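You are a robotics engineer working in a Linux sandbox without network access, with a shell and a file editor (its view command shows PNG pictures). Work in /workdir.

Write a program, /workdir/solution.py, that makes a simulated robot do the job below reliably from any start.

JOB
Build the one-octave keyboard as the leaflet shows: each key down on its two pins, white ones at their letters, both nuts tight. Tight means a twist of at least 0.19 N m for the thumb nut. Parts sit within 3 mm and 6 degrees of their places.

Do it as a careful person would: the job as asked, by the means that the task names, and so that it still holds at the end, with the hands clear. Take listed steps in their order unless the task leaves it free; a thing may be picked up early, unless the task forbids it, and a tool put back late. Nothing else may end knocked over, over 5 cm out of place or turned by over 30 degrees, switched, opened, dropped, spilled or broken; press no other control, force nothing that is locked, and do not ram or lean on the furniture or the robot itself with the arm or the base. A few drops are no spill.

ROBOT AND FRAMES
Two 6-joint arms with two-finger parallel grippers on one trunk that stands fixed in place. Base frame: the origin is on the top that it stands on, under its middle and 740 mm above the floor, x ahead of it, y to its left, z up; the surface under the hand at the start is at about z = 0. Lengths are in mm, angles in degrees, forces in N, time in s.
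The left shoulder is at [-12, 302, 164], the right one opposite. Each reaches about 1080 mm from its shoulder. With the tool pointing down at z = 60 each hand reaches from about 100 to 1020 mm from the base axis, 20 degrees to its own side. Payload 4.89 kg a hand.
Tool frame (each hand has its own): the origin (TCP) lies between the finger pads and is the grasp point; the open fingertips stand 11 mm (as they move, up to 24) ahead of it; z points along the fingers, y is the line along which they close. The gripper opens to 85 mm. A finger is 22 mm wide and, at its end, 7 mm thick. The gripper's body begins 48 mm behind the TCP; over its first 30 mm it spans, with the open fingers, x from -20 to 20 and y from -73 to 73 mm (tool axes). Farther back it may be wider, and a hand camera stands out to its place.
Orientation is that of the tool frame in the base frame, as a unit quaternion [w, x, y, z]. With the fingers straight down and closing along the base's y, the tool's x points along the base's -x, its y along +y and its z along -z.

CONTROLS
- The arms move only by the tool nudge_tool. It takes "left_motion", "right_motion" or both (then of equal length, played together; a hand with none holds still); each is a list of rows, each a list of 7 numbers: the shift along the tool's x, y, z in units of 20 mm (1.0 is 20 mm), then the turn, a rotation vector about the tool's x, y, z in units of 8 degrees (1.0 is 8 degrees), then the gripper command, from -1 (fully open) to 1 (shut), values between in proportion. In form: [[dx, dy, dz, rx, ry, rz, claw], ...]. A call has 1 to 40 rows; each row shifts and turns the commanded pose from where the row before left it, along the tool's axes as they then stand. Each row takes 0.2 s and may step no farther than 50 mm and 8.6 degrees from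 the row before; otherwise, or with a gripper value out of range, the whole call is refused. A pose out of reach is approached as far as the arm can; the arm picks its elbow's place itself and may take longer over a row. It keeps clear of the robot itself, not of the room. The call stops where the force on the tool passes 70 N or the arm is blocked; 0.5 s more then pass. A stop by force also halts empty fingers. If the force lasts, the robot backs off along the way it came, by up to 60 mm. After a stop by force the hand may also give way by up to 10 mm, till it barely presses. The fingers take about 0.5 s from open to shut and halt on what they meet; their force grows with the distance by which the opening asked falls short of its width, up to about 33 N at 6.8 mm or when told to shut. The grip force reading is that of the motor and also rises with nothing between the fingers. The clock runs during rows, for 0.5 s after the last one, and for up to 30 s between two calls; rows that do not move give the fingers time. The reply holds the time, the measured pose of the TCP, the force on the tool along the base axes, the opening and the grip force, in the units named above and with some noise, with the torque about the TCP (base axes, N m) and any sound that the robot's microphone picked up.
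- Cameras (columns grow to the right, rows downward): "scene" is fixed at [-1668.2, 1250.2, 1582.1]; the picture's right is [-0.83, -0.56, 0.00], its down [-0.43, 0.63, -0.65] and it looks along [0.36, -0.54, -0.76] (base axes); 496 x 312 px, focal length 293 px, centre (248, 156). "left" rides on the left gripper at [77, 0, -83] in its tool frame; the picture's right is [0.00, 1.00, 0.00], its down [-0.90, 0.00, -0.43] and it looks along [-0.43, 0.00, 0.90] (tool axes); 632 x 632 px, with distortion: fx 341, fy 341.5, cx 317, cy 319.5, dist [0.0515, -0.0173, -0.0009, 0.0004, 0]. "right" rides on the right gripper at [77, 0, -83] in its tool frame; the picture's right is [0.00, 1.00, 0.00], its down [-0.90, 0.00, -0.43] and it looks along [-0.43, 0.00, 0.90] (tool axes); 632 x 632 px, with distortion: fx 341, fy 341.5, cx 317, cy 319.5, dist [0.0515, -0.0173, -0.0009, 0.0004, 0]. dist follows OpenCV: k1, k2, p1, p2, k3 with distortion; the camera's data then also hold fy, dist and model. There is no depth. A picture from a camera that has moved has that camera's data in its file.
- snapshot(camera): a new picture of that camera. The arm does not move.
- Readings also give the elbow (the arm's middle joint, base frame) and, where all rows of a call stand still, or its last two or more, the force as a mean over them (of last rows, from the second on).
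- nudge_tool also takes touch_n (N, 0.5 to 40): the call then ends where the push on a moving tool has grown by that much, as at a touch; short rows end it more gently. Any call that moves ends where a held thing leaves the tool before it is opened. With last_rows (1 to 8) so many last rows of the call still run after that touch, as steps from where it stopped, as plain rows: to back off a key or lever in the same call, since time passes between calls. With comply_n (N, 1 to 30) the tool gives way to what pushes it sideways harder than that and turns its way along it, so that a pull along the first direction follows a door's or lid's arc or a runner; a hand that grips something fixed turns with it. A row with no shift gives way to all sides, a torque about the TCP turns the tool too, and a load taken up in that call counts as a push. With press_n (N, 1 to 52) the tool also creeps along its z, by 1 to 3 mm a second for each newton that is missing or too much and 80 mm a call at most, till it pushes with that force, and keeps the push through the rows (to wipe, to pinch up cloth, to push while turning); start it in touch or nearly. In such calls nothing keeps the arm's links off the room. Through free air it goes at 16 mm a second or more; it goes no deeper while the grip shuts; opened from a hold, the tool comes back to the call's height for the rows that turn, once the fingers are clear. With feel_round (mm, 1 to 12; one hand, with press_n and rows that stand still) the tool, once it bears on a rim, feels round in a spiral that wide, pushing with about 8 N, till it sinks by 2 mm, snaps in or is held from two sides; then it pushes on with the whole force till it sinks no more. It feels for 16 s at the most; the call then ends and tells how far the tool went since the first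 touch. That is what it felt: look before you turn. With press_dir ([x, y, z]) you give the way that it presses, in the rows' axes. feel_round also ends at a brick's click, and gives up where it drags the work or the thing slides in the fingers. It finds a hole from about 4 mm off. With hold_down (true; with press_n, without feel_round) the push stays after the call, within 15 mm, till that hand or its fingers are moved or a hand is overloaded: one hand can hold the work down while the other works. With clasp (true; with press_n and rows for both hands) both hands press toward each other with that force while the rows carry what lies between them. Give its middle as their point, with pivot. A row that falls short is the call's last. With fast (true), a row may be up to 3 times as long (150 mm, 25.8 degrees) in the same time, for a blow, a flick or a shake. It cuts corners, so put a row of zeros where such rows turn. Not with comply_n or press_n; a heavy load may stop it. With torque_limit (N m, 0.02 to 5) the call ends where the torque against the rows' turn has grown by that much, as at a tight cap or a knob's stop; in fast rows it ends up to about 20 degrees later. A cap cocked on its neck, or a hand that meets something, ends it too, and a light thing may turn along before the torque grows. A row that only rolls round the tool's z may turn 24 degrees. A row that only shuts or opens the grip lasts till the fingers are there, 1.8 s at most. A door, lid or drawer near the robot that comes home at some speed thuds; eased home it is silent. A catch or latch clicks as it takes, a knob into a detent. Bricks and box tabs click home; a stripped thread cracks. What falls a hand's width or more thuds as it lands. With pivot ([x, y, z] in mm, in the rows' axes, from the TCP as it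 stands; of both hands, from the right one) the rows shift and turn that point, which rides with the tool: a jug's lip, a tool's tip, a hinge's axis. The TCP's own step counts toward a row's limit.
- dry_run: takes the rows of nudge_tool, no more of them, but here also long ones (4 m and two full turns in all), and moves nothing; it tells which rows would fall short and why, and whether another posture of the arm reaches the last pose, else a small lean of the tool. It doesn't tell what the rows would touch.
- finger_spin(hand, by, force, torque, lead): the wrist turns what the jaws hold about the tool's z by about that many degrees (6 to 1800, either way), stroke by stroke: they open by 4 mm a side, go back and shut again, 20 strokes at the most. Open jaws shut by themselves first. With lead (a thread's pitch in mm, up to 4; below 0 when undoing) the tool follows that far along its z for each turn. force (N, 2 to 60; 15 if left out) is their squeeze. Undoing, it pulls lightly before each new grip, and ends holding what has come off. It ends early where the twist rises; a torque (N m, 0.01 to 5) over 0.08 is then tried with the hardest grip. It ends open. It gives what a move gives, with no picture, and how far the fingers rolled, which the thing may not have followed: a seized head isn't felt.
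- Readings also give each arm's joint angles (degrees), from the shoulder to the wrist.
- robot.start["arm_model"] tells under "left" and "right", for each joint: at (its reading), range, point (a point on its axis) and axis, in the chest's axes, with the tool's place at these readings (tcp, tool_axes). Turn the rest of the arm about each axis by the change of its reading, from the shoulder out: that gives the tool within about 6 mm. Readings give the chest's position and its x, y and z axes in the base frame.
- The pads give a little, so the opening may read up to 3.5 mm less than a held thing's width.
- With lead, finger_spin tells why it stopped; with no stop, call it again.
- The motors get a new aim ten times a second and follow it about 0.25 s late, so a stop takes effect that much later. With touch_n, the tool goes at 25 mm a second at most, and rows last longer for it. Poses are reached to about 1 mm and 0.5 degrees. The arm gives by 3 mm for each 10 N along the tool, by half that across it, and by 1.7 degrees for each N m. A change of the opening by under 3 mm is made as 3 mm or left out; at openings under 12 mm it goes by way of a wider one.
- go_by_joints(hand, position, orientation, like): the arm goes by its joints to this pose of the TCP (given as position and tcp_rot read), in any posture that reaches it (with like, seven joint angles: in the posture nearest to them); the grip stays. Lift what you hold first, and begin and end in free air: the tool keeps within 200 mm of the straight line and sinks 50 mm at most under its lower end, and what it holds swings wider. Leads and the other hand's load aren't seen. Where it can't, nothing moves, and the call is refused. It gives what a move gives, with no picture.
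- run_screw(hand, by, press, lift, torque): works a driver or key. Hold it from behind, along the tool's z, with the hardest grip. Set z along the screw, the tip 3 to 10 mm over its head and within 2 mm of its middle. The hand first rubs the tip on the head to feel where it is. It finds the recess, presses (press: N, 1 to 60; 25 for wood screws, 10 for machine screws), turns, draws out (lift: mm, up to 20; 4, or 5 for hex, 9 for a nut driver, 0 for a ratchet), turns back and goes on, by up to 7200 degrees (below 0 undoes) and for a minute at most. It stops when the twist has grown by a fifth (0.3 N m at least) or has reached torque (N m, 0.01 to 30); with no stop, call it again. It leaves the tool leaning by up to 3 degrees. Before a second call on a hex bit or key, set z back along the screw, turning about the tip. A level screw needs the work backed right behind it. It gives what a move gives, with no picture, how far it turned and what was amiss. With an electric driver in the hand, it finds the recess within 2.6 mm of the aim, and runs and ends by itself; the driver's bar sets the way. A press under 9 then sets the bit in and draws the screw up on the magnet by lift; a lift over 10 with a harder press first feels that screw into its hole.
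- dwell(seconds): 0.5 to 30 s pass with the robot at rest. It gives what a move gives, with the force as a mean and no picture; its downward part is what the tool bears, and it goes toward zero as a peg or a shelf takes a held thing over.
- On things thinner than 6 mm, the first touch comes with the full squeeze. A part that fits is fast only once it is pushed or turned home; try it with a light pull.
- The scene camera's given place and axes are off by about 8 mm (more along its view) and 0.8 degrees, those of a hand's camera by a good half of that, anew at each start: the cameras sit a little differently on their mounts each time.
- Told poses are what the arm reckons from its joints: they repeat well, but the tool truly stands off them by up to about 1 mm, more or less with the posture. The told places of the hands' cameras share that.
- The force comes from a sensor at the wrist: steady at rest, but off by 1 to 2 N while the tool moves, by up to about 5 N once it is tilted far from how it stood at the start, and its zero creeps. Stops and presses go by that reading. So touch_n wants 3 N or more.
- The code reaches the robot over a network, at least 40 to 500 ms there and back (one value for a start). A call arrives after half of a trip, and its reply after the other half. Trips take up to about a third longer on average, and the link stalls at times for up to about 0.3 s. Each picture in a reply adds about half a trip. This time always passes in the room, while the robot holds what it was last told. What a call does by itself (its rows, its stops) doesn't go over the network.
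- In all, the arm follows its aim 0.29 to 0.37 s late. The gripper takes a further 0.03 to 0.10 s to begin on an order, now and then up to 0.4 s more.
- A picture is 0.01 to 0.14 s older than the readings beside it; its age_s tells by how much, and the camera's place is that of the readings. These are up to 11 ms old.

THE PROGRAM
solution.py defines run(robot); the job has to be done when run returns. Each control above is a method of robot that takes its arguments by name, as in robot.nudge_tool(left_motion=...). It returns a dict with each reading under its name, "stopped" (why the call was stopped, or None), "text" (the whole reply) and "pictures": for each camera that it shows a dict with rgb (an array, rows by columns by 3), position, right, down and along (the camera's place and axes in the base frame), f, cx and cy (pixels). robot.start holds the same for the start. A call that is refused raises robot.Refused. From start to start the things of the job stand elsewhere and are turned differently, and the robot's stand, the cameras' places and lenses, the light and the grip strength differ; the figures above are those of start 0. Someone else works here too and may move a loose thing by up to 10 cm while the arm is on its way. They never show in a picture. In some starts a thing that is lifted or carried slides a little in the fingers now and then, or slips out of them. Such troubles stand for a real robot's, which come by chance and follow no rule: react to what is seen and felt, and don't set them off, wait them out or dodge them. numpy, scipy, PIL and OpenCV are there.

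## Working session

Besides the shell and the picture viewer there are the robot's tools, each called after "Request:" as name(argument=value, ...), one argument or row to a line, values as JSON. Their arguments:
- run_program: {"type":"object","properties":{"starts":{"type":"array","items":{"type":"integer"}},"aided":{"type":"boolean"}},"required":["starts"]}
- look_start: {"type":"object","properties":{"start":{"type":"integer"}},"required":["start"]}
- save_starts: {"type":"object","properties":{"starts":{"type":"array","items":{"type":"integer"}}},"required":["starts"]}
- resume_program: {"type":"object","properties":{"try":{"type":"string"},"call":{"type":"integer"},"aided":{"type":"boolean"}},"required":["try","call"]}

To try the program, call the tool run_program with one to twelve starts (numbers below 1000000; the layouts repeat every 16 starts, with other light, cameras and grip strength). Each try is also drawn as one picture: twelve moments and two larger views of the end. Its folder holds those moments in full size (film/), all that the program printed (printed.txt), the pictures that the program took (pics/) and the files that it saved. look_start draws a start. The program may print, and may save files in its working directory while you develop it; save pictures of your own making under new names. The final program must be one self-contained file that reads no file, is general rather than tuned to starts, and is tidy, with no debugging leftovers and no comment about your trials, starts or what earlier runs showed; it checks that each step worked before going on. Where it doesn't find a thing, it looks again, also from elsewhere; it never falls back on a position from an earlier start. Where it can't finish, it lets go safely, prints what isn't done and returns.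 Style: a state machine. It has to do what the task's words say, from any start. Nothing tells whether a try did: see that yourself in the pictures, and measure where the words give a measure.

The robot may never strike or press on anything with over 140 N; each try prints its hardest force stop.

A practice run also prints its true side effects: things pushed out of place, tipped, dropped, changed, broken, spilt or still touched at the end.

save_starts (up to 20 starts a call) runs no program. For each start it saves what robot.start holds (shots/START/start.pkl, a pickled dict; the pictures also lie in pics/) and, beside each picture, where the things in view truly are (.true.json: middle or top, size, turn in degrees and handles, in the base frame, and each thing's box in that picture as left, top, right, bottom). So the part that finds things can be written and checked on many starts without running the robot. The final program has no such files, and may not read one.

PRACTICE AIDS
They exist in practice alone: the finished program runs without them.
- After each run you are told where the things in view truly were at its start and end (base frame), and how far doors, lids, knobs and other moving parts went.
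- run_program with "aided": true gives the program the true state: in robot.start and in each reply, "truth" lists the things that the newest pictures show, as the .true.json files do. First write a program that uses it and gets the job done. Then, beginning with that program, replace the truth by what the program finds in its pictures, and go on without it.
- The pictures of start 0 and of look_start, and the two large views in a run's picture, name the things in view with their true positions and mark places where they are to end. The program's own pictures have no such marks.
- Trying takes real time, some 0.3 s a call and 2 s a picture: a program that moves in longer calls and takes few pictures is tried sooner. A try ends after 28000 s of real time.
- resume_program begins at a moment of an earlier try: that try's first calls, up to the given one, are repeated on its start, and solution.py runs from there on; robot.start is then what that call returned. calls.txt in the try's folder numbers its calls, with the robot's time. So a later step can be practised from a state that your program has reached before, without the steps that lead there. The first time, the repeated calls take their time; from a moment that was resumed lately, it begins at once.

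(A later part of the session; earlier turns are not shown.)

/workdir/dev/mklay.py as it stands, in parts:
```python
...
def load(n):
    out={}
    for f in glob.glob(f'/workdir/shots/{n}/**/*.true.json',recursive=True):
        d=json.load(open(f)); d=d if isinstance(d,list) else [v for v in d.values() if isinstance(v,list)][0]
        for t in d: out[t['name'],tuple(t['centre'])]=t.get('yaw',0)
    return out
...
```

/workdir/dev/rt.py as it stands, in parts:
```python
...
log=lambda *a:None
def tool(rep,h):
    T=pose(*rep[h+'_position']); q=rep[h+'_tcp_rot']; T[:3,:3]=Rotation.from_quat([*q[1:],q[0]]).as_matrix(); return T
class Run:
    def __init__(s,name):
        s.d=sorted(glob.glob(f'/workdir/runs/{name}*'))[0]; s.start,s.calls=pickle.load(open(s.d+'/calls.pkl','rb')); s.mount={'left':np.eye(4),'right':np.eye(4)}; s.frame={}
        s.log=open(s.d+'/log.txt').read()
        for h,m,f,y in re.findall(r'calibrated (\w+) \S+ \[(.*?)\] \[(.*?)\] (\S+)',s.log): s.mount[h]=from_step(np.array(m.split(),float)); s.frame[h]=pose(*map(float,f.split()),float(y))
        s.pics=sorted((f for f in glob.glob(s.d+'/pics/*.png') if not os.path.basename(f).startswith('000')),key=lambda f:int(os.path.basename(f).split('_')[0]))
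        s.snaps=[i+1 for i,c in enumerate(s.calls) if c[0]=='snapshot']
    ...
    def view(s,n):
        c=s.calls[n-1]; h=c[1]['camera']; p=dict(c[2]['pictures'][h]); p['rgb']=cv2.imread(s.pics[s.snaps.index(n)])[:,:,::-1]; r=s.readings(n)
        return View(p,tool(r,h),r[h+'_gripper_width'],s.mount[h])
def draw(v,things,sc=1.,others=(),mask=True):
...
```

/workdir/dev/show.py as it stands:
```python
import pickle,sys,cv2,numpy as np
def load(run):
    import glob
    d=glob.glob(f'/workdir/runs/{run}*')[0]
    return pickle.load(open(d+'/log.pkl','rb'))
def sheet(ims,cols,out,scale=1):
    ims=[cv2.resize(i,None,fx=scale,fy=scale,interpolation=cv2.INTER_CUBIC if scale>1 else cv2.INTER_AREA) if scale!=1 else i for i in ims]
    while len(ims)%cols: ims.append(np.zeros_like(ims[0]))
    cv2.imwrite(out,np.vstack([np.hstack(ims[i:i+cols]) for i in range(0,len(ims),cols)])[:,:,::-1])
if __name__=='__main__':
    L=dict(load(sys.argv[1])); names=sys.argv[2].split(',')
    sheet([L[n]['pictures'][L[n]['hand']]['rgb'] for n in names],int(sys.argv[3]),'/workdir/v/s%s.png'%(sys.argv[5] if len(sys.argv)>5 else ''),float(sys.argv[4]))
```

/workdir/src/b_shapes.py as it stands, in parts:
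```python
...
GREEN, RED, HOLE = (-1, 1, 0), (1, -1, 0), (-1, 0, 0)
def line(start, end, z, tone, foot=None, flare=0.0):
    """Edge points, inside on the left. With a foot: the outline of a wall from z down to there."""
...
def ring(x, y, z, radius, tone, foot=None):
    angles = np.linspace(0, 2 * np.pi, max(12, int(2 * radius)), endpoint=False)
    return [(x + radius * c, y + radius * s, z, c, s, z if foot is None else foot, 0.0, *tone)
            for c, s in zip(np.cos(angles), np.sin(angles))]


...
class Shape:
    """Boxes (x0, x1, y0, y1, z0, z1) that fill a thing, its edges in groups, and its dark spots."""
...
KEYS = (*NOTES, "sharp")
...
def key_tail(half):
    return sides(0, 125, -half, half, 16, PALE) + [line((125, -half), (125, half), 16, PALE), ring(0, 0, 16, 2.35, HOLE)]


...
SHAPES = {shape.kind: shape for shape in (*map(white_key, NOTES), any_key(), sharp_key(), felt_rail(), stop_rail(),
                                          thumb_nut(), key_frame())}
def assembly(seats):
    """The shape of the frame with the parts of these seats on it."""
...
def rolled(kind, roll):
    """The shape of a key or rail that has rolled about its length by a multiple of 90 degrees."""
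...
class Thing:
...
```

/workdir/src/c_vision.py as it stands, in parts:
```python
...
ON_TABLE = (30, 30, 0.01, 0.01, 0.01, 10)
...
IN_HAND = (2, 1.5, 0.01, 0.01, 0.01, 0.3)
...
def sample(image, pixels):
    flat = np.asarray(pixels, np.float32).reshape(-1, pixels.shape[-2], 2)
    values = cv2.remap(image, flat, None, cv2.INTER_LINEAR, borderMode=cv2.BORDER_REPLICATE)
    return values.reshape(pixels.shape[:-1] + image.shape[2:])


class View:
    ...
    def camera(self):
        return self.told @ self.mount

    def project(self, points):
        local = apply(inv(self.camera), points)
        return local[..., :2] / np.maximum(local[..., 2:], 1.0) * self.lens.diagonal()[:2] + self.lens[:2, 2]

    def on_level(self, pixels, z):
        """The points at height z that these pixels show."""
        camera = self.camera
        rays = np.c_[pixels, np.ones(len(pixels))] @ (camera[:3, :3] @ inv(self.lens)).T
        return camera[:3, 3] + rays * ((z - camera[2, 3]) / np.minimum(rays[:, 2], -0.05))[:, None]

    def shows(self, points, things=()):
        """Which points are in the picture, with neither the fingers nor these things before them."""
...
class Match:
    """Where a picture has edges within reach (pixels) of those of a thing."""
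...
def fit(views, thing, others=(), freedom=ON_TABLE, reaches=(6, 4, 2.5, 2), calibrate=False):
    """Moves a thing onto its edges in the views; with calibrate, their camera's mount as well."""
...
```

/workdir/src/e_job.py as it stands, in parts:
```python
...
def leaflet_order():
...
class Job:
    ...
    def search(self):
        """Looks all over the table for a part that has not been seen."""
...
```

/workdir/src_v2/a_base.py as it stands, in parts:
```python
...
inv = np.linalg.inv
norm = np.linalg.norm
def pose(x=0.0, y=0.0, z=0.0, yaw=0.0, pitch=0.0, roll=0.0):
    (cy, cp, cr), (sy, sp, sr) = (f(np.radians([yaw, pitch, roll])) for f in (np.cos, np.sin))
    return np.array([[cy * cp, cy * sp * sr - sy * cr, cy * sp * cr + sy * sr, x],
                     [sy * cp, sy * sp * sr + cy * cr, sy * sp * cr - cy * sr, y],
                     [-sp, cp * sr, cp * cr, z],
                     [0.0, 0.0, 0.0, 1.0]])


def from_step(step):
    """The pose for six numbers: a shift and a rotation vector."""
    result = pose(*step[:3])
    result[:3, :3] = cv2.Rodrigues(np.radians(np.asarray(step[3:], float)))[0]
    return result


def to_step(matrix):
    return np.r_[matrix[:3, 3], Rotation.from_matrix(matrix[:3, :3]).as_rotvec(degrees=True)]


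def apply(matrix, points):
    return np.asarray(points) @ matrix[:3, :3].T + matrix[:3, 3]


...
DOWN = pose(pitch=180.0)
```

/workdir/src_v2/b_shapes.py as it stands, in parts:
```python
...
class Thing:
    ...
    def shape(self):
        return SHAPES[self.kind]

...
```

```bash
cd /workdir/dev && cat > ds.py <<'E'
exec(open('/workdir/dev/rt.py').read().split("if __name__")[0])
def kind_of(name):
    return name[5].upper() if name.startswith('note') else 'sharp' if 'sharp' in name else 'nut' if 'nut' in name else name
def events(name,what):
    """yield run,n,kind,grip,state for log lines of this sort"""
    r=Run(name); st=pickle.load(open(r.d+'/states.pkl','rb')) if os.path.exists(r.d+'/states.pkl') else {}
    kind=grip=None
    for l in r.log.split('\n'):
        m=re.match(r'(\d+) plan (\w+) (.*?) \[(.*?)\] \[(.*?)\]',l)
        if m: kind=m[3]; grip=from_step(np.array(m[5].split(),float))@inv(DOWN)
        m=re.match(r'(\d+) (%s)'%what,l)
        if m:
            n=int(m[1]); ks=[k for k in st if k<=n]
            yield r,n,kind,grip,st[max(ks)] if ks else None,l
def true_of(r,n,kind,near):
    ts=[t for t in r.calls[n-1][2].get('truth') or [] if 'yaw' in t and kind_of(t['name'])==kind]
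    return min(ts,key=lambda t:norm(np.array(t['centre'])-near)) if ts else None
def frame_of(s):
    seats=leaflet_order()
    return Thing(assembly([t for t,v in zip(seats,s['seats']) if v[0]]),np.array(s['frame']))
def loose_of(s): return [Thing(rolled(k,r),np.array(p)) for k,r,p in s['loose']]
RUNS=['016_start1','016_start4','016_start8','016_start10','016_start11','016_start12','016_start13']
E
cat > t13.py <<'E'
exec(open('/workdir/dev/ds.py').read())
rows=[]
for name in RUNS:
    for r,n,kind,grip,s,l in events(name,'in hand'):
        if kind=='nut': continue
        v=r.view(n); sh=SHAPES[kind]; nom=v.tool@inv(grip)
        t=true_of(r,n,kind,apply(nom,sh.middle))
        if t is None: continue
        d=apply(inv(nom),t['centre'])-sh.middle
        held=Thing(sh,nom,True); q0,_=fit([v],held,freedom=IN_HAND,reaches=(10,5,3))
        h2=Thing(sh,nom,True); q1,_=fit([v],h2,freedom=(2,1.5,2,0.01,2,0.3),reaches=(10,7,5,3,2.5))
        e=apply(inv(nom)@h2.pose,sh.middle)-sh.middle
        print(name[9:],n,kind,'true',d.round(0),t['tilt'],'| q0 %.2f q1 %.2f'%(q0,q1),'est',e.round(1),to_step(inv(nom)@h2.pose)[[2,4]].round(1))
E
python3 t13.py > o.txt; awk '!($1==10 && $2>312 && $2<420) && !($1==10 && $2>500) && !($1==11 && $2>600 && $2<830) && !($1==4 && $2>60 && $2<190)' o.txt
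```

```text
1 37 felt rail true [ 1.  0. -1.] 0 | q0 1.00 q1 1.00 est [-0.9 -0.1 -0.3] [-0.3  0.5]
1 54 sharp true [-0. -0.  1.] 1 | q0 0.82 q1 0.88 est [ 0.8  1.1 -1. ] [-1.2 -0.5]
1 60 sharp true [ 0. -0.  1.] 0 | q0 0.76 q1 0.95 est [ 0.5  1.1 -0.6] [-0.8 -0.6]
1 138 E true [ 0. -0. -3.] 5 | q0 0.65 q1 0.99 est [-0.6  1.4 -3.2] [-3.  -2.2]
1 203 B true [ 0. -0.  0.] 3 | q0 0.89 q1 1.00 est [-0.4  1.1 -0.7] [-0.7  0.1]
4 36 felt rail true [ 1.  0. -0.] 0 | q0 0.85 q1 0.86 est [-0.2  0.7 -0.2] [-0.2 -0. ]
4 56 felt rail true [ 1. -0. -1.] 0 | q0 0.87 q1 0.93 est [ 0.1  0.5 -0.3] [-0.3 -0.5]
4 196 felt rail true [-1.  0.  0.] 0 | q0 0.91 q1 0.90 est [-0.7  0.5  0.3] [0.3 0.3]
4 215 sharp true [-0.  0. -0.] 1 | q0 0.98 q1 0.88 est [-0.  -0.2 -0.5] [-0.6 -0.2]
4 233 sharp true [ 1. -0.  0.] 0 | q0 0.82 q1 0.80 est [0.4 0.2 0.8] [ 0.3 -1.6]
4 252 sharp true [ 1. -0.  0.] 0 | q0 0.92 q1 0.90 est [ 0.5 -0.1 -0.2] [-0.3 -0.2]
4 270 sharp true [ 1. -0.  0.] 1 | q0 0.93 q1 0.93 est [ 0.9 -0.5 -0.3] [-0.4 -0.3]
4 288 sharp true [0. 1. 0.] 0 | q0 0.78 q1 0.87 est [ 0.7 -0.8 -1.9] [-2.  -0.2]
4 305 C true [1. 1. 1.] 2 | q0 0.97 q1 1.00 est [ 0.5 -0.5  0.4] [0.3 0.1]
4 325 D true [ 2.  0. -0.] 3 | q0 0.96 q1 0.95 est [ 1.2 -0.6 -0. ] [-0.  -0.1]
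4 345 E true [1. 1. 0.] 2 | q0 0.93 q1 0.90 est [ 0.3 -0.6  0.2] [0.2 0.2]
4 365 F true [0. 0. 1.] 2 | q0 0.75 q1 0.78 est [-0.2 -0.8  0.7] [ 0.8 -0.3]
4 378 F true [1. 0. 1.] 3 | q0 0.77 q1 0.79 est [-0.1 -0.7  0.6] [ 0.6 -0.3]
4 391 F true [ 1.  0. -0.] 3 | q0 0.80 q1 0.78 est [-0.  -1.   0.2] [ 0.2 -0.5]
4 404 F true [1. 0. 0.] 2 | q0 0.76 q1 0.76 est [ 0.  -0.8 -0.4] [-0.3 -0.3]
4 422 A true [1. 0. 1.] 2 | q0 0.98 q1 0.98 est [-0.3 -0.4  0.5] [0.5 0.2]
8 108 sharp true [1. 0. 0.] 0 | q0 0.80 q1 0.85 est [ 1.4 -0.7 -1.4] [-1.6 -0.4]
10 38 felt rail true [4. 0. 1.] 1 | q0 0.94 q1 0.94 est [ 2.7 -1.1  0.1] [ 0.1 -0. ]
10 55 sharp true [1. 0. 0.] 1 | q0 0.70 q1 0.96 est [-1.   0.5 -0.7] [-1.1 -1. ]
10 72 sharp true [ 1. -0.  1.] 1 | q0 0.83 q1 0.95 est [ 0.4  0.1 -0.1] [-0.2 -0.4]
10 90 sharp true [ 1. -0.  2.] 0 | q0 0.85 q1 0.97 est [ 0.1 -0.1  0.1] [-0.2 -1. ]
10 103 sharp true [ 1. -1.  2.] 1 | q0 0.85 q1 0.95 est [0.8 0.3 0.1] [-0.2 -0.7]
10 120 sharp true [ 1. -0.  1.] 1 | q0 0.77 q1 0.95 est [-0.   0.1  0.7] [ 0.5 -0.5]
10 139 sharp true [ 1. -0.  0.] 0 | q0 0.84 q1 0.87 est [ 0.4 -0.  -1.2] [-1.3 -0.5]
10 158 C true [ 1. -0. -1.] 3 | q0 0.99 q1 0.94 est [-0.4 -0.3 -0.9] [-0.9 -0.5]
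10 178 D true [ 1. -1. -2.] 3 | q0 0.79 q1 0.93 est [-0.3  0.4 -1.4] [-1.2 -1.7]
10 198 E true [ 1. -1.  0.] 2 | q0 0.90 q1 0.89 est [-0.4 -0.1 -0.4] [-0.4 -0.4]
10 217 F true [ 1. -1.  0.] 3 | q0 0.77 q1 0.91 est [-0.2  0.2  0.2] [ 0.3 -0.9]
10 251 A true [ 1. -0. -0.] 2 | q0 0.94 q1 0.92 est [-0.9  0.1 -0.3] [-0.3 -0.3]
10 258 A true [ 1. -1. 10.] 5 | q0 0.45 q1 0.63 est [1.7 0.1 3.4] [3.4 0.4]
10 271 A true [ 1. -0.  1.] 2 | q0 0.94 q1 0.94 est [-0.2  0.2  0.6] [0.6 0. ]
10 279 A true [ 2. -0. 12.] 7 | q0 0.34 q1 0.42 est [-0.1  0.4  1.5] [ 1.6 -1.3]
10 292 A true [ 1. -0.  0.] 2 | q0 0.97 q1 0.97 est [-0.3  0.1  0.2] [ 0.2 -0.1]
10 312 A true [ 1. -0. -0.] 2 | q0 0.98 q1 0.98 est [-0.5 -0.1  0. ] [ 0. -0.]
10 446 stop rail true [ 0.  1. -0.] 0 | q0 0.92 q1 0.94 est [-0.  -0.  -0.6] [-0.6 -0.4]
10 453 stop rail true [0. 1. 1.] 4 | q0 0.52 q1 0.94 est [ 0.2 -0.3  0.7] [ 0.7 -3.9]
10 468 stop rail true [-0. -1.  0.] 0 | q0 0.85 q1 0.84 est [ 0.7  1.3 -0.6] [-0.6 -0.2]
10 474 stop rail true [ 0. -0. -0.] 3 | q0 0.57 q1 0.84 est [ 0.9  1.  -0.2] [-0.2  2.4]
10 492 stop rail true [-0. -0.  0.] 0 | q0 0.84 q1 0.84 est [ 0.8  1.3 -0.2] [-0.2 -0.4]
10 500 stop rail true [-0. -1. -0.] 3 | q0 0.58 q1 0.83 est [0.6 1.  0. ] [0.  2.2]
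11 71 sharp true [-0.  0.  1.] 1 | q0 0.87 q1 0.85 est [ 0.8  0.3 -0.6] [-1.  -1.1]
11 120 sharp true [-1.  0.  1.] 0 | q0 0.77 q1 0.87 est [0.1 0.2 0. ] [-0.2 -0.4]
11 178 sharp true [ 0. -0.  0.] 0 | q0 0.78 q1 0.83 est [ 0.8 -0.2 -0.3] [-1.1 -2.4]
11 191 sharp true [-1.  0. -0.] 1 | q0 0.75 q1 0.77 est [ 0.5  0.1 -1.1] [-1.4 -0.8]
11 241 sharp true [10.  1.  1.] 0 | q0 0.55 q1 0.64 est [-0.4 -0.3  0.2] [-0.  -0.5]
11 254 sharp true [10.  1. -3.] 3 | q0 0.51 q1 0.67 est [-0.9 -0.5 -2.2] [-2.5 -0.7]
11 267 sharp true [10.  1. -3.] 2 | q0 0.61 q1 0.65 est [-1.7 -0.7 -1.8] [-2.1 -1. ]
11 331 E true [ 0. -0. -1.] 2 | q0 0.95 q1 0.95 est [ 0.1 -0.9 -0.8] [-0.8 -0.1]
11 381 F true [ 1. -0.  0.] 2 | q0 0.81 q1 0.83 est [ 0.2 -0.6  0. ] [0.  0.1]
11 394 F true [1. 0. 0.] 2 | q0 0.80 q1 0.83 est [ 0.1 -0.8  0.1] [0.1 0.3]
11 407 F true [ 0. -0.  0.] 3 | q0 0.81 q1 0.83 est [-0.4 -0.8 -0.6] [-0.5 -0.1]
11 420 F true [ 0.  0. -0.] 3 | q0 0.73 q1 0.84 est [ 0.2 -0.9 -0.2] [-0.2  0.3]
11 488 G true [ 0. -0.  0.] 2 | q0 0.97 q1 0.97 est [-0.9 -1.   0.3] [0.3 0.2]
11 575 A true [-0. -0.  1.] 2 | q0 0.93 q1 0.93 est [-0.2 -0.5  0.4] [0.4 0.1]
11 592 A true [ 0. -0.  0.] 3 | q0 0.95 q1 0.95 est [-0.4 -0.4  0.4] [ 0.4 -0.1]
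11 834 B true [0. 0. 0.] 2 | q0 1.00 q1 1.00 est [ 0.5 -0.7  0.1] [0.1 0.1]
12 41 felt rail true [-1. -1.  0.] 0 | q0 0.70 q1 0.91 est [-0.3  0.3  0. ] [0.  0.4]
12 60 sharp true [-0.  0.  1.] 1 | q0 0.92 q1 0.97 est [ 0.8 -0.2 -0.2] [-0.4 -0.5]
13 79 sharp true [-1. -1. -0.] 0 | q0 0.68 q1 0.75 est [-0.1  0.9  0. ] [-0.2 -0.8]
13 97 sharp true [ 0. -0.  1.] 0 | q0 0.72 q1 0.81 est [-0.3  0.8  0.5] [ 0.4 -0.2]
13 169 F true [ 0. -0.  0.] 2 | q0 0.81 q1 0.80 est [-0.1  0.6 -1. ] [-0.9 -0.4]
13 178 F true [ 2. -1. 16.] 10 | q0 0.37 q1 0.36 est [-2.4  0.8  0.1] [ 0.1 -0.4]
13 223 stop rail true [1. 0. 1.] 0 | q0 0.87 q1 0.87 est [ 1.2  0.2 -0. ] [-0.  -0.2]
```

```bash
cd /workdir/dev && cat > t14.py <<'E'
exec(open('/workdir/dev/ds.py').read())
ims=[]
want={('016_start10',90),('016_start4',288),('016_start11',178),('016_start13',79),('016_start1',54),('016_start4',215)}
for name in RUNS:
    for r,n,kind,grip,s,l in events(name,'in hand'):
        if (name,n) not in want: continue
        v=r.view(n); sh=SHAPES[kind]; nom=v.tool@inv(grip)
        held=Thing(sh,nom,True); q0,_=fit([v],held,freedom=IN_HAND,reaches=(10,5,3))
        u=v.project(apply(held.pose,[(-8,0,20)]))[0]; sc=4
        im=draw(v,[held],sc,mask=False); x0,y0=int(u[0]-45)*sc,max(0,int(u[1]-75))*sc
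        ims.append(im[y0:y0+130*sc,x0:x0+90*sc])
sheet(ims,6,'/workdir/v/s1.png',0.9)
E
python3 t14.py
```

```text
(no output)
```

View /workdir/v/s1.png

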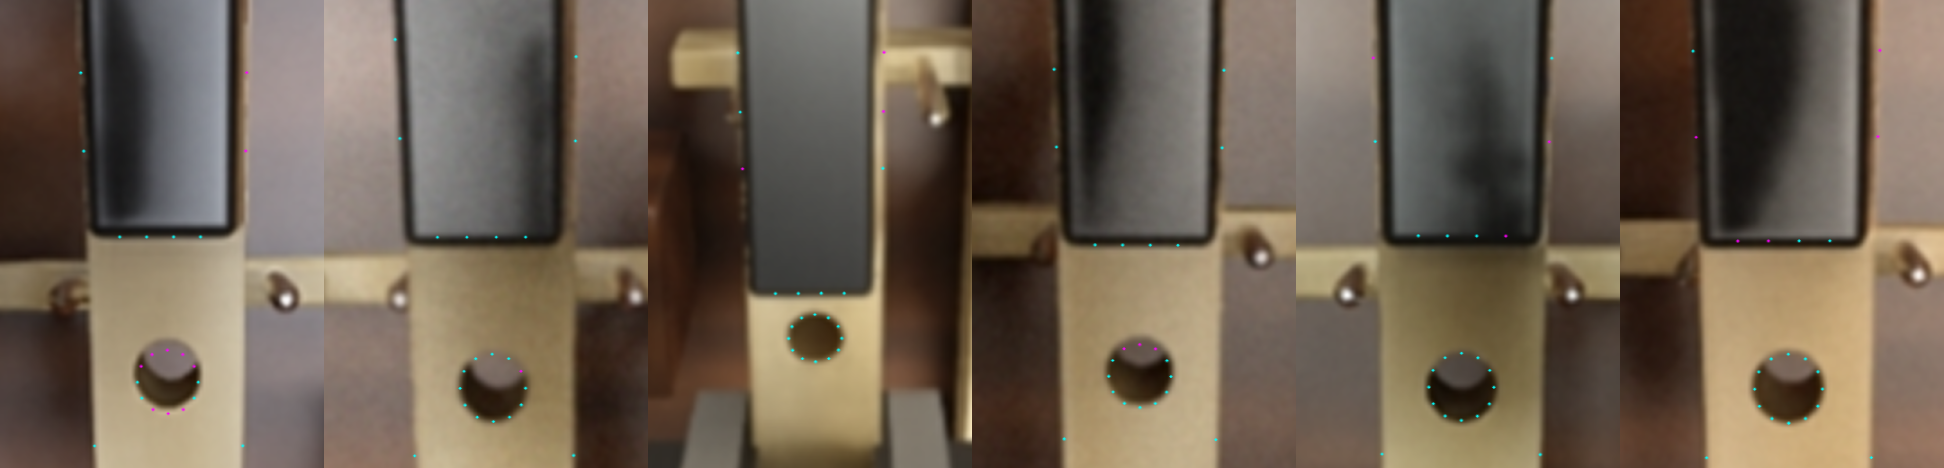

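```bash
cd /workdir/dev && cat > t15.py <<'E'
exec(open('/workdir/dev/ds.py').read())
tail=Shape('sharp',SHAPES['sharp'].boxes,key_tail(5.85)+[ring(0,0,16,2.35,HOLE)]*2)
rows=[]; cols=[]
for name in RUNS:
    for r,n,kind,grip,s,l in events(name,'in hand|pre-grasp'):
        if kind not in KEYS: continue
        v=r.view(n); sh=SHAPES[kind]; aloft='in hand' in l
        nom=v.tool@inv(grip if aloft else grip@pose(z=-38))
        if float(l.split()[3 if aloft else 2])<0.5: continue
        if not aloft:
            t=Thing(sh,nom,True); fit([v],t,reaches=(8,4,2.5))
            for side in (-1,1):
                xs=np.arange(5,120,5.); P=lambda y,z:apply(t.pose,np.c_[xs,0*xs+y*side,0*xs+z]); ok=v.shows(P(9,16))&v.shows(P(4,16))
                cols+=list((sample(v.log,v.project(P(4.3,16)))-sample(v.log,v.project(P(8,16))))[ok])
        if kind!='sharp': continue
        t=Thing(tail,nom,True); q,_=fit([v],t,freedom=IN_HAND if aloft else ON_TABLE,reaches=(8,4,2.5,2))
        if q<.8: continue
        pr=Thing(Shape('x',sh.boxes,[line((-11,-3.5),(-11,3.5),28,HOLE),line((-45,-5.3),(-12,-5.3),17,HOLE),line((-12,5.3),(-45,5.3),17,HOLE)]),t.pose)
        pr.shape.boxes=pr.shape.boxes[:1]*0
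        m=Match(v,pr,(),5); o=[]
        for g,z in ((0,28),(1,17),(2,17)):
            k=(m.group==g)&m.found
            o.append(np.median(apply(inv(t.pose),v.on_level(m.pixels[k],apply(t.pose,(-11,0,z))[2])),0)[int(g>0)] if k.any() else np.nan)
        rows.append([*apply(inv(t.pose),v.camera[:3,3]),*o])
rows=np.array(rows); rows=rows[np.argsort(rows[:,2]//15*1000+rows[:,0])]; print(rows[::2].round(1))
cols=np.array(cols); print(len(cols))
for w in [(0,0,1),(0,1,0),(-1,2,0),(-2,3,0),(-1,1,1),(-2,2,1),(-3,4,0),(-3,5,-1),(-1,1,0)]:
    d=cols@w; print(w,np.percentile(d,[1,3,10,50,90]).round(3),(d>0.04).mean().round(3))
E
python3 t15.py
```

```text
[[-16.9   1.3 102.2 -10.1  -5.8   5.2]
 [-11.    6.1 101.9 -10.1  -6.1   5.7]
 [-40.4   1.8 109.4  -9.9  -5.8   5.3]
 [-19.1   1.4 109.6 -10.1  -5.6   5.5]
 [-18.5   1.7 109.5 -10.   -5.8   5.4]
 [-17.8   1.3 109.3 -10.1  -5.4   5.5]
 [-15.7   3.3 107.3 -10.2  -5.8   5.5]
 [-14.6  -0.1 107.3 -10.2  -5.5   5.5]
 [-13.8  -0.  107.2 -10.1  -5.6   5.4]
 [-13.2   2.7 115.  -10.2  -5.6   5.4]
 [-48.9  -0.1 149.5  -9.8  -5.5   5.3]
 [-19.2   0.7 148.   -9.9  -5.3   5.4]
 [-18.6   1.8 147.2 -10.   -5.5   5.5]
 [-18.5   0.  148.3  -9.8  -5.3   5.4]
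 [-18.1   0.3 147.2  -9.9  -5.4   5.4]
 [-17.5  -0.7 147.4 -10.   -5.5   5.5]
 [-17.1   0.4 147.4 -10.   -5.4   5.4]
 [-16.8  -0.3 147.6 -10.1  -5.5   5.5]
 [-15.5   0.3 144.9 -10.   -5.4   5.2]
 [-15.1   1.7 145.1 -10.   -5.5   5.1]
 [-14.    0.6 144.9  -9.9  -5.5   5.2]
 [-13.6   3.1 145.2 -10.   -5.6   4.9]
 [-10.8   5.2 139.9 -10.   -5.8   5.6]
 [-13.6   2.5 153.2 -10.1  -5.6   5.1]
 [-12.6   3.6 152.6  -9.9  -5.5   5. ]]
4694
(0, 0, 1) [0.05 0.17 0.28 0.67 1.5 ] 0.991
(0, 1, 0) [0.08 0.22 0.31 0.57 1.38] 0.994
(-1, 2, 0) [0.12 0.27 0.38 0.7  1.57] 0.995
(-2, 3, 0) [0.15 0.32 0.44 0.83 1.76] 0.996
(-1, 1, 1) [0.08 0.2  0.34 0.8  1.7 ] 0.993
(-2, 2, 1) [0.1  0.24 0.41 0.93 1.9 ] 0.994
(-3, 4, 0) [0.19 0.36 0.51 0.95 1.96] 0.996
(-3, 5, -1) [0.26 0.41 0.52 0.87 1.84] 0.995
(-1, 1, 0) [0.01 0.03 0.06 0.13 0.21] 0.953
```

```bash
cd /workdir/dev && cat > t14.py <<'E'
exec(open('/workdir/dev/ds.py').read())
ims=[]
for r,n,kind,grip,s,l in events('016_start11','pre-grasp'):
    if n not in (164,236,275): continue
    v=r.view(n); sh=SHAPES[kind]; nom=v.tool@inv(grip@pose(z=-38))
    t=Thing(sh,nom); q0,_=fit([v],t,reaches=(14,8,4,2.5)); print(n,q0,t.middle,true_of(r,n,kind,t.middle)['centre'])
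    ims.append(draw(v,[t],2,mask=False)[:1000,400:900])
for n in (3,14,16,27,29,31,33,35,37):
    if r.calls[n-1][0]=='snapshot': print(n,[t['centre'] for t in r.calls[n-1][2]['truth'] if 'sharp' in t['name']])
sheet(ims,3,'/workdir/v/s1.png',0.9)
print([l[:300] for l in r.log.split('\n') if 'scan' in l][:5])
for n in r.snaps:
    if n<240: print(n,[t['centre'][:2] for t in r.calls[n-1][2]['truth'] if 'sharp' in t['name'] and t['centre'][1]>40 and t['centre'][2]<20],end='; ')
E
python3 t14.py | cut -c1-2500
```

```text
164 0.4835963455149502 [334.54 169.51  14.75] [342.0, 170.0, 15.0]
236 0.6894987468671679 [353.88  69.39  13.65] [364.0, 70.0, 15.0]
275 0.6822932330827067 [353.47  67.82  14.3 ] [365.0, 69.0, 15.0]
3 [[364.0, 70.0, 15.0], [368.0, 122.0, 15.0], [342.0, 170.0, 15.0], [287.0, 202.0, 15.0], [392.0, 262.0, 15.0]]
31 [[364.0, 70.0, 15.0], [368.0, 122.0, 15.0], [342.0, 170.0, 15.0], [287.0, 202.0, 15.0], [392.0, 262.0, 15.0]]
['13 scan 310 -258.11 [629, 580] D(301,-487) B(307,-436) C(325,-298) A(321,-339) E(333,-393) G(346,-568) F(336,-249) sharp(364,69) nut(113,-6)', '15 scan 310 -438.11 [629, 580] B(307,-436) D(301,-487) C(325,-298) G(347,-568) E(333,-393) A(321,-339) F(336,-249) sharp(364,69) nut(113,-6)', '26 scan 310 121.89 [629, 580] sharp(392,261) sharp(287,201) sharp(342,169) sharp(368,121) sharp(364,69) B(307,-436) D(301,-487) C(325,-298) G(347,-568) E(333,-393) A(321,-339) F(336,-249) nut(113,-6)', '28 scan 310 301.89 [629, 638] sharp(342,169) stop rail(338,323) sharp(392,261) sharp(368,121) sharp(364,70) sharp(287,201) B(307,-436) D(301,-487) C(325,-298) G(347,-568) E(333,-393) A(321,-339) F(336,-249) nut(113,-6)', '31 scan 200 -150 [629, 638] D(302,-487) nut(113,-6) C(325,-297) sharp(359,120) sharp(354,69) sharp(331,169) sharp(275,201) stop rail(338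,323) sharp(392,261) B(307,-436) G(347,-568) E(333,-393) A(321,-339) F(336,-249)']
3 [[364.0, 70.0], [368.0, 122.0], [342.0, 170.0], [287.0, 202.0], [392.0, 262.0]]; 5 [[364.0, 70.0], [368.0, 122.0], [342.0, 170.0], [287.0, 202.0], [392.0, 262.0]]; 7 [[364.0, 70.0], [368.0, 122.0], [342.0, 170.0], [287.0, 202.0], [392.0, 262.0]]; 9 [[364.0, 70.0], [368.0, 122.0], [342.0, 170.0], [287.0, 202.0], [392.0, 262.0]]; 11 [[364.0, 70.0], [368.0, 122.0], [342.0, 170.0], [287.0, 202.0], [392.0, 262.0]]; 13 [[364.0, 70.0], [368.0, 122.0], [342.0, 170.0], [287.0, 202.0], [392.0, 262.0]]; 15 [[364.0, 70.0], [368.0, 122.0], [342.0, 170.0], [287.0, 202.0], [392.0, 262.0]]; 18 [[364.0, 70.0], [368.0, 122.0], [342.0, 170.0], [287.0, 202.0], [392.0, 262.0]]; 20 [[364.0, 70.0], [368.0, 122.0], [342.0, 170.0], [287.0, 202.0], [392.0, 262.0]]; 22 [[364.0, 70.0], [368.0, 122.0], [342.0, 170.0], [287.0, 202.0], [392.0, 262.0]]; 24 [[364.0, 70.0], [368.0, 122.0], [342.0, 170.0], [287.0, 202.0], [392.0, 262.0]]; 26 [[364.0, 70.0], [368.0, 122.0], [342.0, 170.0], [287.0, 202.0], [392.0, 262.0]]; 28 [[364.0, 70.0], [368.0, 122.0], [342.0, 170.0], [287.0, 202.0], [392.0, 262.0]]; 31 [[364.0, 70.0], [368.0, 122.0], [342.0, 170.0], [287.0, 202.0], [392.0, 262.0]]; 34 [[364.0, 70.0], [368.0, 122.0], [342.0, 170.0], [287.0, 202.0], [392.0, 262.0]]; 38 [[364.0, 70.0], [368.0, 122.0], [342.0, 170.0], [287.0, 202.0], [392.0, 262.0]]; 48 [[364.0, 70.0], [368.0, 122.0], [342.0, 170.0], [287.0, 202.0], [392.0, 262.0]]; 50 [[364.0, 70.0], [368.0, 122.0], [342.0, 170.0], [287.0, 202.0], [392.0, 262.0]]; 52 [[364.0, 70.0], [368.0, 122.0], [342.0, 170.0], [287.0, 202.0], [392.0, 262.0]]; 55 [[364.0, 70.0], [368.0, 122.0], [342.0, 170.0], [287.0, 202.0], [392.0, 262.0]]; 66 [[364.0, 70.0], [368.0, 122.0], [342.0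, 170.0], [335.0, 212.0], [392.0, 262.0]]; 71 [[364.0, 70.0], [368.0, 122.0], [342.0, 170.0], [392.0, 262.0]]; 74 [[364.0, 70.0], [368.0, 122.0], [342.0, 170.0], [392.0, 262.0]]; 78 [[364.0, 70.0], [368.0, 122.0], [342.0, 170.0], [392.0, 262.0]]; 80 [[364.0, 70.0], [368.0, 122.0], [342.0, 170.0], [392.0, 262.0]]; 86 [[364.0, 70.0], [368.0, 122.0], [342.0, 170.0], [392.0, 262.0]]; 88 [[364.0, 70.0], [368.0, 122.0], [342.0, 170.0], [392.0, 262.0]]; 94 [[364.0, 70.0], [368.0, 122.0], [342.0, 170.0], [392.0, 262.0]]; 96 [[364.0, 70.0], [368.0, 122.0], [342.0, 170.0], [392.0, 262.0]]; 102 [[364.0, 70.0], [368.0, 122.0], [342.0, 170.0], [392.0, 262.0]]; 104 [[364.0, 70.0], [368.0, 122.0], [342.0, 170.0], [392.0, 262.0]]; 110 [[364.0, 70.0], [368.0, 122.0], [342.0, 170.0], [392.0
```

View /workdir/v/s1.png

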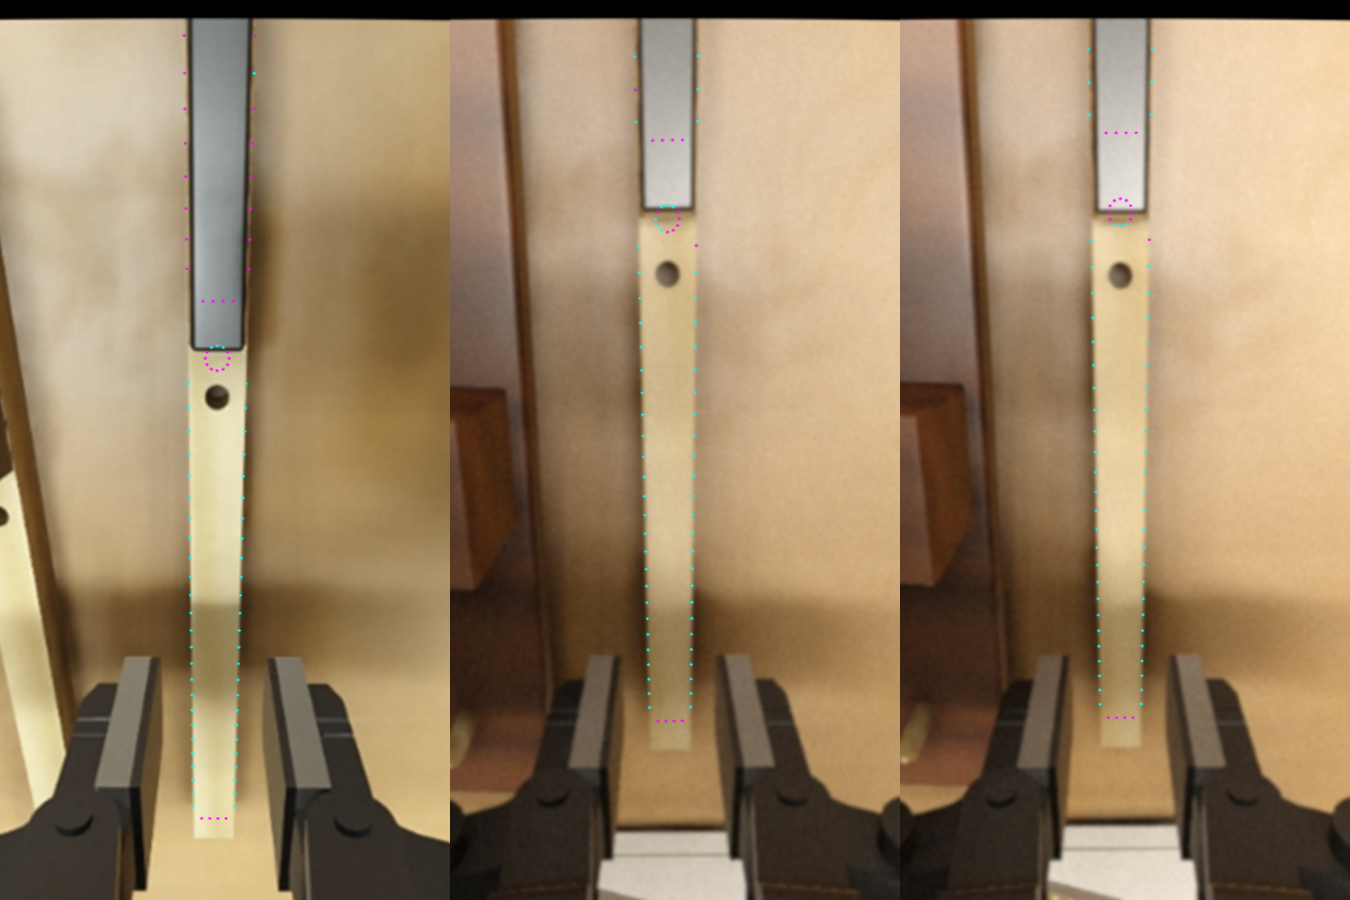

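```bash
cd /workdir/runs && for d in 01[3-6]_start*; do echo "$d lifts $(grep -c 'width' $d/log.txt) : $(grep -E 'left the tool' $d/log.txt | cut -c1-45 | tr '\n' ';') $(grep -E 'DROPPED|dropped' $d/log.txt | cut -c1-50 | tr '\n' ';')"; done; cd ../dev; cat > t16.py <<'E'
exec(open('/workdir/dev/ds.py').read())
for name in RUNS:
    r=Run(name)
    if not os.path.exists(r.d+'/seeks.pkl'): continue
    for s in pickle.load(open(r.d+'/seeks.pkl','rb')):
        n=s['call']; lo=loose_of(s); seats=leaflet_order(); F=np.array(s['frame'])
        known=[t.middle for t in lo]+[apply(F@q.pose,q.shape.middle) for q,f in zip(seats,s['filled']) if f]
        xy=np.array(re.search(r'\n%d seek .*? (\S+) (\S+)\n'%n,r.log).groups(),float)
        T=[t for t in r.calls[n-1][2]['truth'] if 'yaw' in t and kind_of(t['name']) in SHAPES and min([norm(np.array(t['centre'])-k) for k in known]+[99])>7]
        T=sorted([t for t in T if kind_of(t['name'])==s['kind']],key=lambda t:norm(t['centre'][:2]-xy))
        print(name[9:],n,s['kind'],xy.round(),' | '.join('%s yaw%d t%d z%s'%(np.int32(t['centre']),t['yaw'],t['tilt'],np.int32(t['foot_top_z'])) for t in T[:2]))
E
python3 t16.py
```

```text
013_start3 lifts 0 :  
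014_start3 lifts 6 :  
015_start0 lifts 15 : 247 stopped: stopped in row 1 (right hand): t;247 TROUBLE the right arm was stopped: stoppe; 247 DROPPED at [ 408.  -214.9  137.2] 0.0;
015_start3 lifts 23 : 63 stopped: stopped in row 3 (right hand): th;63 TROUBLE the right arm was stopped: stopped;128 stopped: stopped in row 15 (right hand): ;128 TROUBLE the right arm was stopped: stoppe;155 stopped: stopped in row 3 (right hand): t;155 TROUBLE the right arm was stopped: stoppe;316 stopped: stopped in row 3 (left hand): th;316 TROUBLE the left arm was stopped: stopped; 63 DROPPED at [408.  100.7 132.6] 0.0;128 DROPPED at [423.3 101.8  55.3] 0.0;155 DROPPED at [ 399.1 -395.3  136.4] 0.0;316 DROPPED at [389.7 176.3 132.4] 0.0;
016_start1 lifts 14 : 149 stopped: stopped in row 3 (right hand): t; 149 DROPPED at [ 403.  -590.8  137.5] 0.0;
016_start10 lifts 33 :  
016_start11 lifts 33 : 836 stopped: stopped in row 8 (right hand): t;854 stopped: stopped in row 3 (left hand): th; 836 DROPPED at [ 394.7 -297.6  141.1] 0.0;854 DROPPED at [326.3 325.7 132.9] 0.0;
016_start12 lifts 4 :  
016_start13 lifts 14 : 180 stopped: stopped in row 11 (right hand): ; 180 DROPPED at [ 413.7 -437.6  135.6] 0.0;
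016_start4 lifts 23 :  
016_start8 lifts 15 :  
1 74 sharp [ 335. -231.] [ 340 -216   49] yaw63 t135 z[20 78] | [184   4  15] yaw-87 t0 z[ 0 29]
1 88 sharp [ 258. -144.] [ 267 -118    6] yaw-107 t90 z[ 0 12] | [ 340 -216   49] yaw63 t135 z[20 78]
1 102 sharp [360. -76.] [360 -94  15] yaw-92 t0 z[ 0 29] | [ 267 -118    6] yaw-107 t90 z[ 0 12]
1 116 sharp [399. -44.] [398 -11   6] yaw89 t90 z[ 0 12] | [360 -94  15] yaw-92 t0 z[ 0 29]
1 130 C [ 332. -435.] [ 331 -425   20] yaw-90 t37 z[ 3 36]
1 156 E [ 335. -586.] [ 342 -585    9] yaw-90 t0 z[ 0 18]
1 167 F [ 321. -444.] [ 321 -445    9] yaw-90 t0 z[ 0 18]
1 181 G [ 311. -318.] [ 315 -310   62] yaw-82 t47 z[25 98]
1 195 A [ 265. -494.] [ 266 -468    9] yaw0 t90 z[-7 24]
1 227 stop rail [313. -30.] [319 -23  23] yaw-44 t0 z[16 30]
1 243 nut [ 345. -196.] [ 344 -196   79] yaw101 t0 z[73 86]
1 257 nut [ 149. -169.] [149 -64   7] yaw-99 t180 z[ 0 13]
1 268 nut [146. -62.] [149 -64   7] yaw-99 t180 z[ 0 13]
4 446 B [ 341. -299.] [ 343 -329   11] yaw-94 t90 z[ 0 22]
8 44 felt rail [269.  12.] [270   7  36] yaw-165 t0 z[29 43]
8 58 sharp [ 372. -203.] [ 384 -218   51] yaw-91 t60 z[16 87]
8 72 sharp [ 364. -123.] [ 366 -119   15] yaw-92 t0 z[ 0 29] | [ 384 -218   51] yaw-91 t60 z[16 87]
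8 86 sharp [346. -76.] [347 -47   6] yaw88 t90 z[ 0 12] | [ 366 -119   15] yaw-92 t0 z[ 0 29]
8 100 sharp [350. -39.] [346 -47   6] yaw89 t90 z[ 0 12] | [350 -11   6] yaw88 t90 z[ 0 12]
8 165 C [ 327. -382.] [ 325 -380   56] yaw-95 t32 z[16 96]
8 179 D [ 336. -238.] [ 337 -232   40] yaw-98 t5 z[19 61]
8 193 E [ 303. -530.] [ 305 -494    8] yaw-3 t90 z[-9 25]
8 207 F [ 317. -417.] [ 318 -447    9] yaw92 t179 z[-2 20]
8 221 G [ 361. -503.] [ 366 -516   26] yaw159 t1 z[16 35]
8 235 B [ 295. -582.] [ 287 -556   19] yaw-124 t85 z[ 0 39]
8 249 stop rail [351.  92.] [359 116   7] yaw-11 t0 z[ 0 14]
10 243 G [ 347. -231.] [ 348 -245   62] yaw-138 t79 z[ 22 102]
10 437 B [ 352. -392.] [ 353 -420   11] yaw-97 t90 z[ 0 22]
10 661 nut [385. -97.] [386 -97  79] yaw-170 t0 z[73 86]
10 675 nut [385. -97.] [386 -97  79] yaw-170 t0 z[73 86]
11 52 felt rail [103. 207.] [103 208   7] yaw-109 t0 z[ 0 14]
11 170 sharp [335. 170.] [342 170  15] yaw-90 t0 z[ 0 29] | [364  70  15] yaw-89 t0 z[ 0 29]
11 281 sharp [353.  68.] [365  69  15] yaw-89 t0 z[ 0 29] | [342 170  15] yaw-90 t0 z[ 0 29]
11 290 C [ 326. -297.] [ 354 -287    9] yaw-89 t0 z[ 0 18]
11 322 D [335.  90.] [334  91   9] yaw180 t90 z[-5 23]
11 847 B [ 328. -292.] [ 331 -255    9] yaw-92 t0 z[ 0 18]
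11 861 stop rail [338. 323.] [336 322   7] yaw164 t0 z[ 0 14]
11 870 nut [111.  -6.] [113  -5   7] yaw77 t0 z[ 0 13]
11 956 nut [115.  -6.] [113  -5   7] yaw77 t0 z[ 0 13]
13 43 felt rail [ 461. -272.] [ 461 -273   23] yaw92 t0 z[16 30]
13 57 sharp [ 328. -115.] [ 326 -147   13] yaw92 t131 z[-3 28]
13 71 sharp [331. -82.] [333 -93  15] yaw-96 t0 z[ 0 29] | [ 326 -147   13] yaw92 t131 z[-3 28]
13 119 sharp [ 358. -116.] [ 358 -118   15] yaw-94 t0 z[ 0 29] | [333 -93  15] yaw-95 t0 z[ 0 29]
13 133 C [ 343. -284.] [ 347 -266   66] yaw-78 t47 z[ 29 102]
13 147 D [ 304. -651.] [ 307 -679    9] yaw-179 t90 z[-5 23]
13 161 E [ 256. -547.] [ 258 -576   11] yaw-151 t90 z[ 0 22]
13 187 F [ 345. -441.] [ 341 -437    9] yaw-90 t0 z[ 0 18]
13 201 A [ 333. -463.] [ 336 -492   10] yaw-180 t90 z[-3 23]
13 215 B [ 380. -593.] [ 381 -618   11] yaw-136 t90 z[ 0 22]
13 237 stop rail [ 392. -274.] [ 468 -281   56] yaw77 t4 z[40 71]
13 251 nut [ 213. -139.] [ 215 -132    7] yaw87 t180 z[ 0 13] | [115 -92   7] yaw142 t0 z[ 0 13]
13 267 nut [ 175. -160.] [329  60  13] yaw-132 t90 z[-2 28]
13 278 nut [ 213. -133.] [ 215 -132    7] yaw87 t180 z[ 0 13] | [329  60  13] yaw-132 t90 z[-2 28]
```

```bash
cd /workdir/dev && cat > t17.py <<'E'
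exec(open('/workdir/dev/ds.py').read())
ims=[]
for name,n,c in [('1',74,(340,-216,49)),('1',130,(331,-425,20)),('1',181,(315,-310,62)),('8',58,(384,-218,51)),('8',165,(325,-380,56)),('8',235,(287,-556,19)),('10',243,(348,-245,62)),('13',57,(326,-147,13)),('13',133,(347,-266,66)),('8',207,(318,-447,9)),('1',88,(267,-118,6)),('13',161,(258,-576,11))]:
    r=Run('016_start'+name+'/'); v=r.view(n-2); u=v.project([c])[0].astype(int)
    im=np.pad(v.rgb.astype(np.uint8),((250,250),(250,250),(0,0)))[u[1]+30:u[1]+470,u[0]+85:u[0]+415]
    ims.append(cv2.resize(im,None,fx=1.3,fy=1.3,interpolation=cv2.INTER_CUBIC))
sheet(ims,4,'/workdir/v/s1.png',1)
E
sed -i "s|s.d=sorted(glob.glob(f'/workdir/runs/{name}\*'))\[0\]|s.d=f'/workdir/runs/{name}'|" rt.py; python3 t17.py
```

```text
(no output)
```

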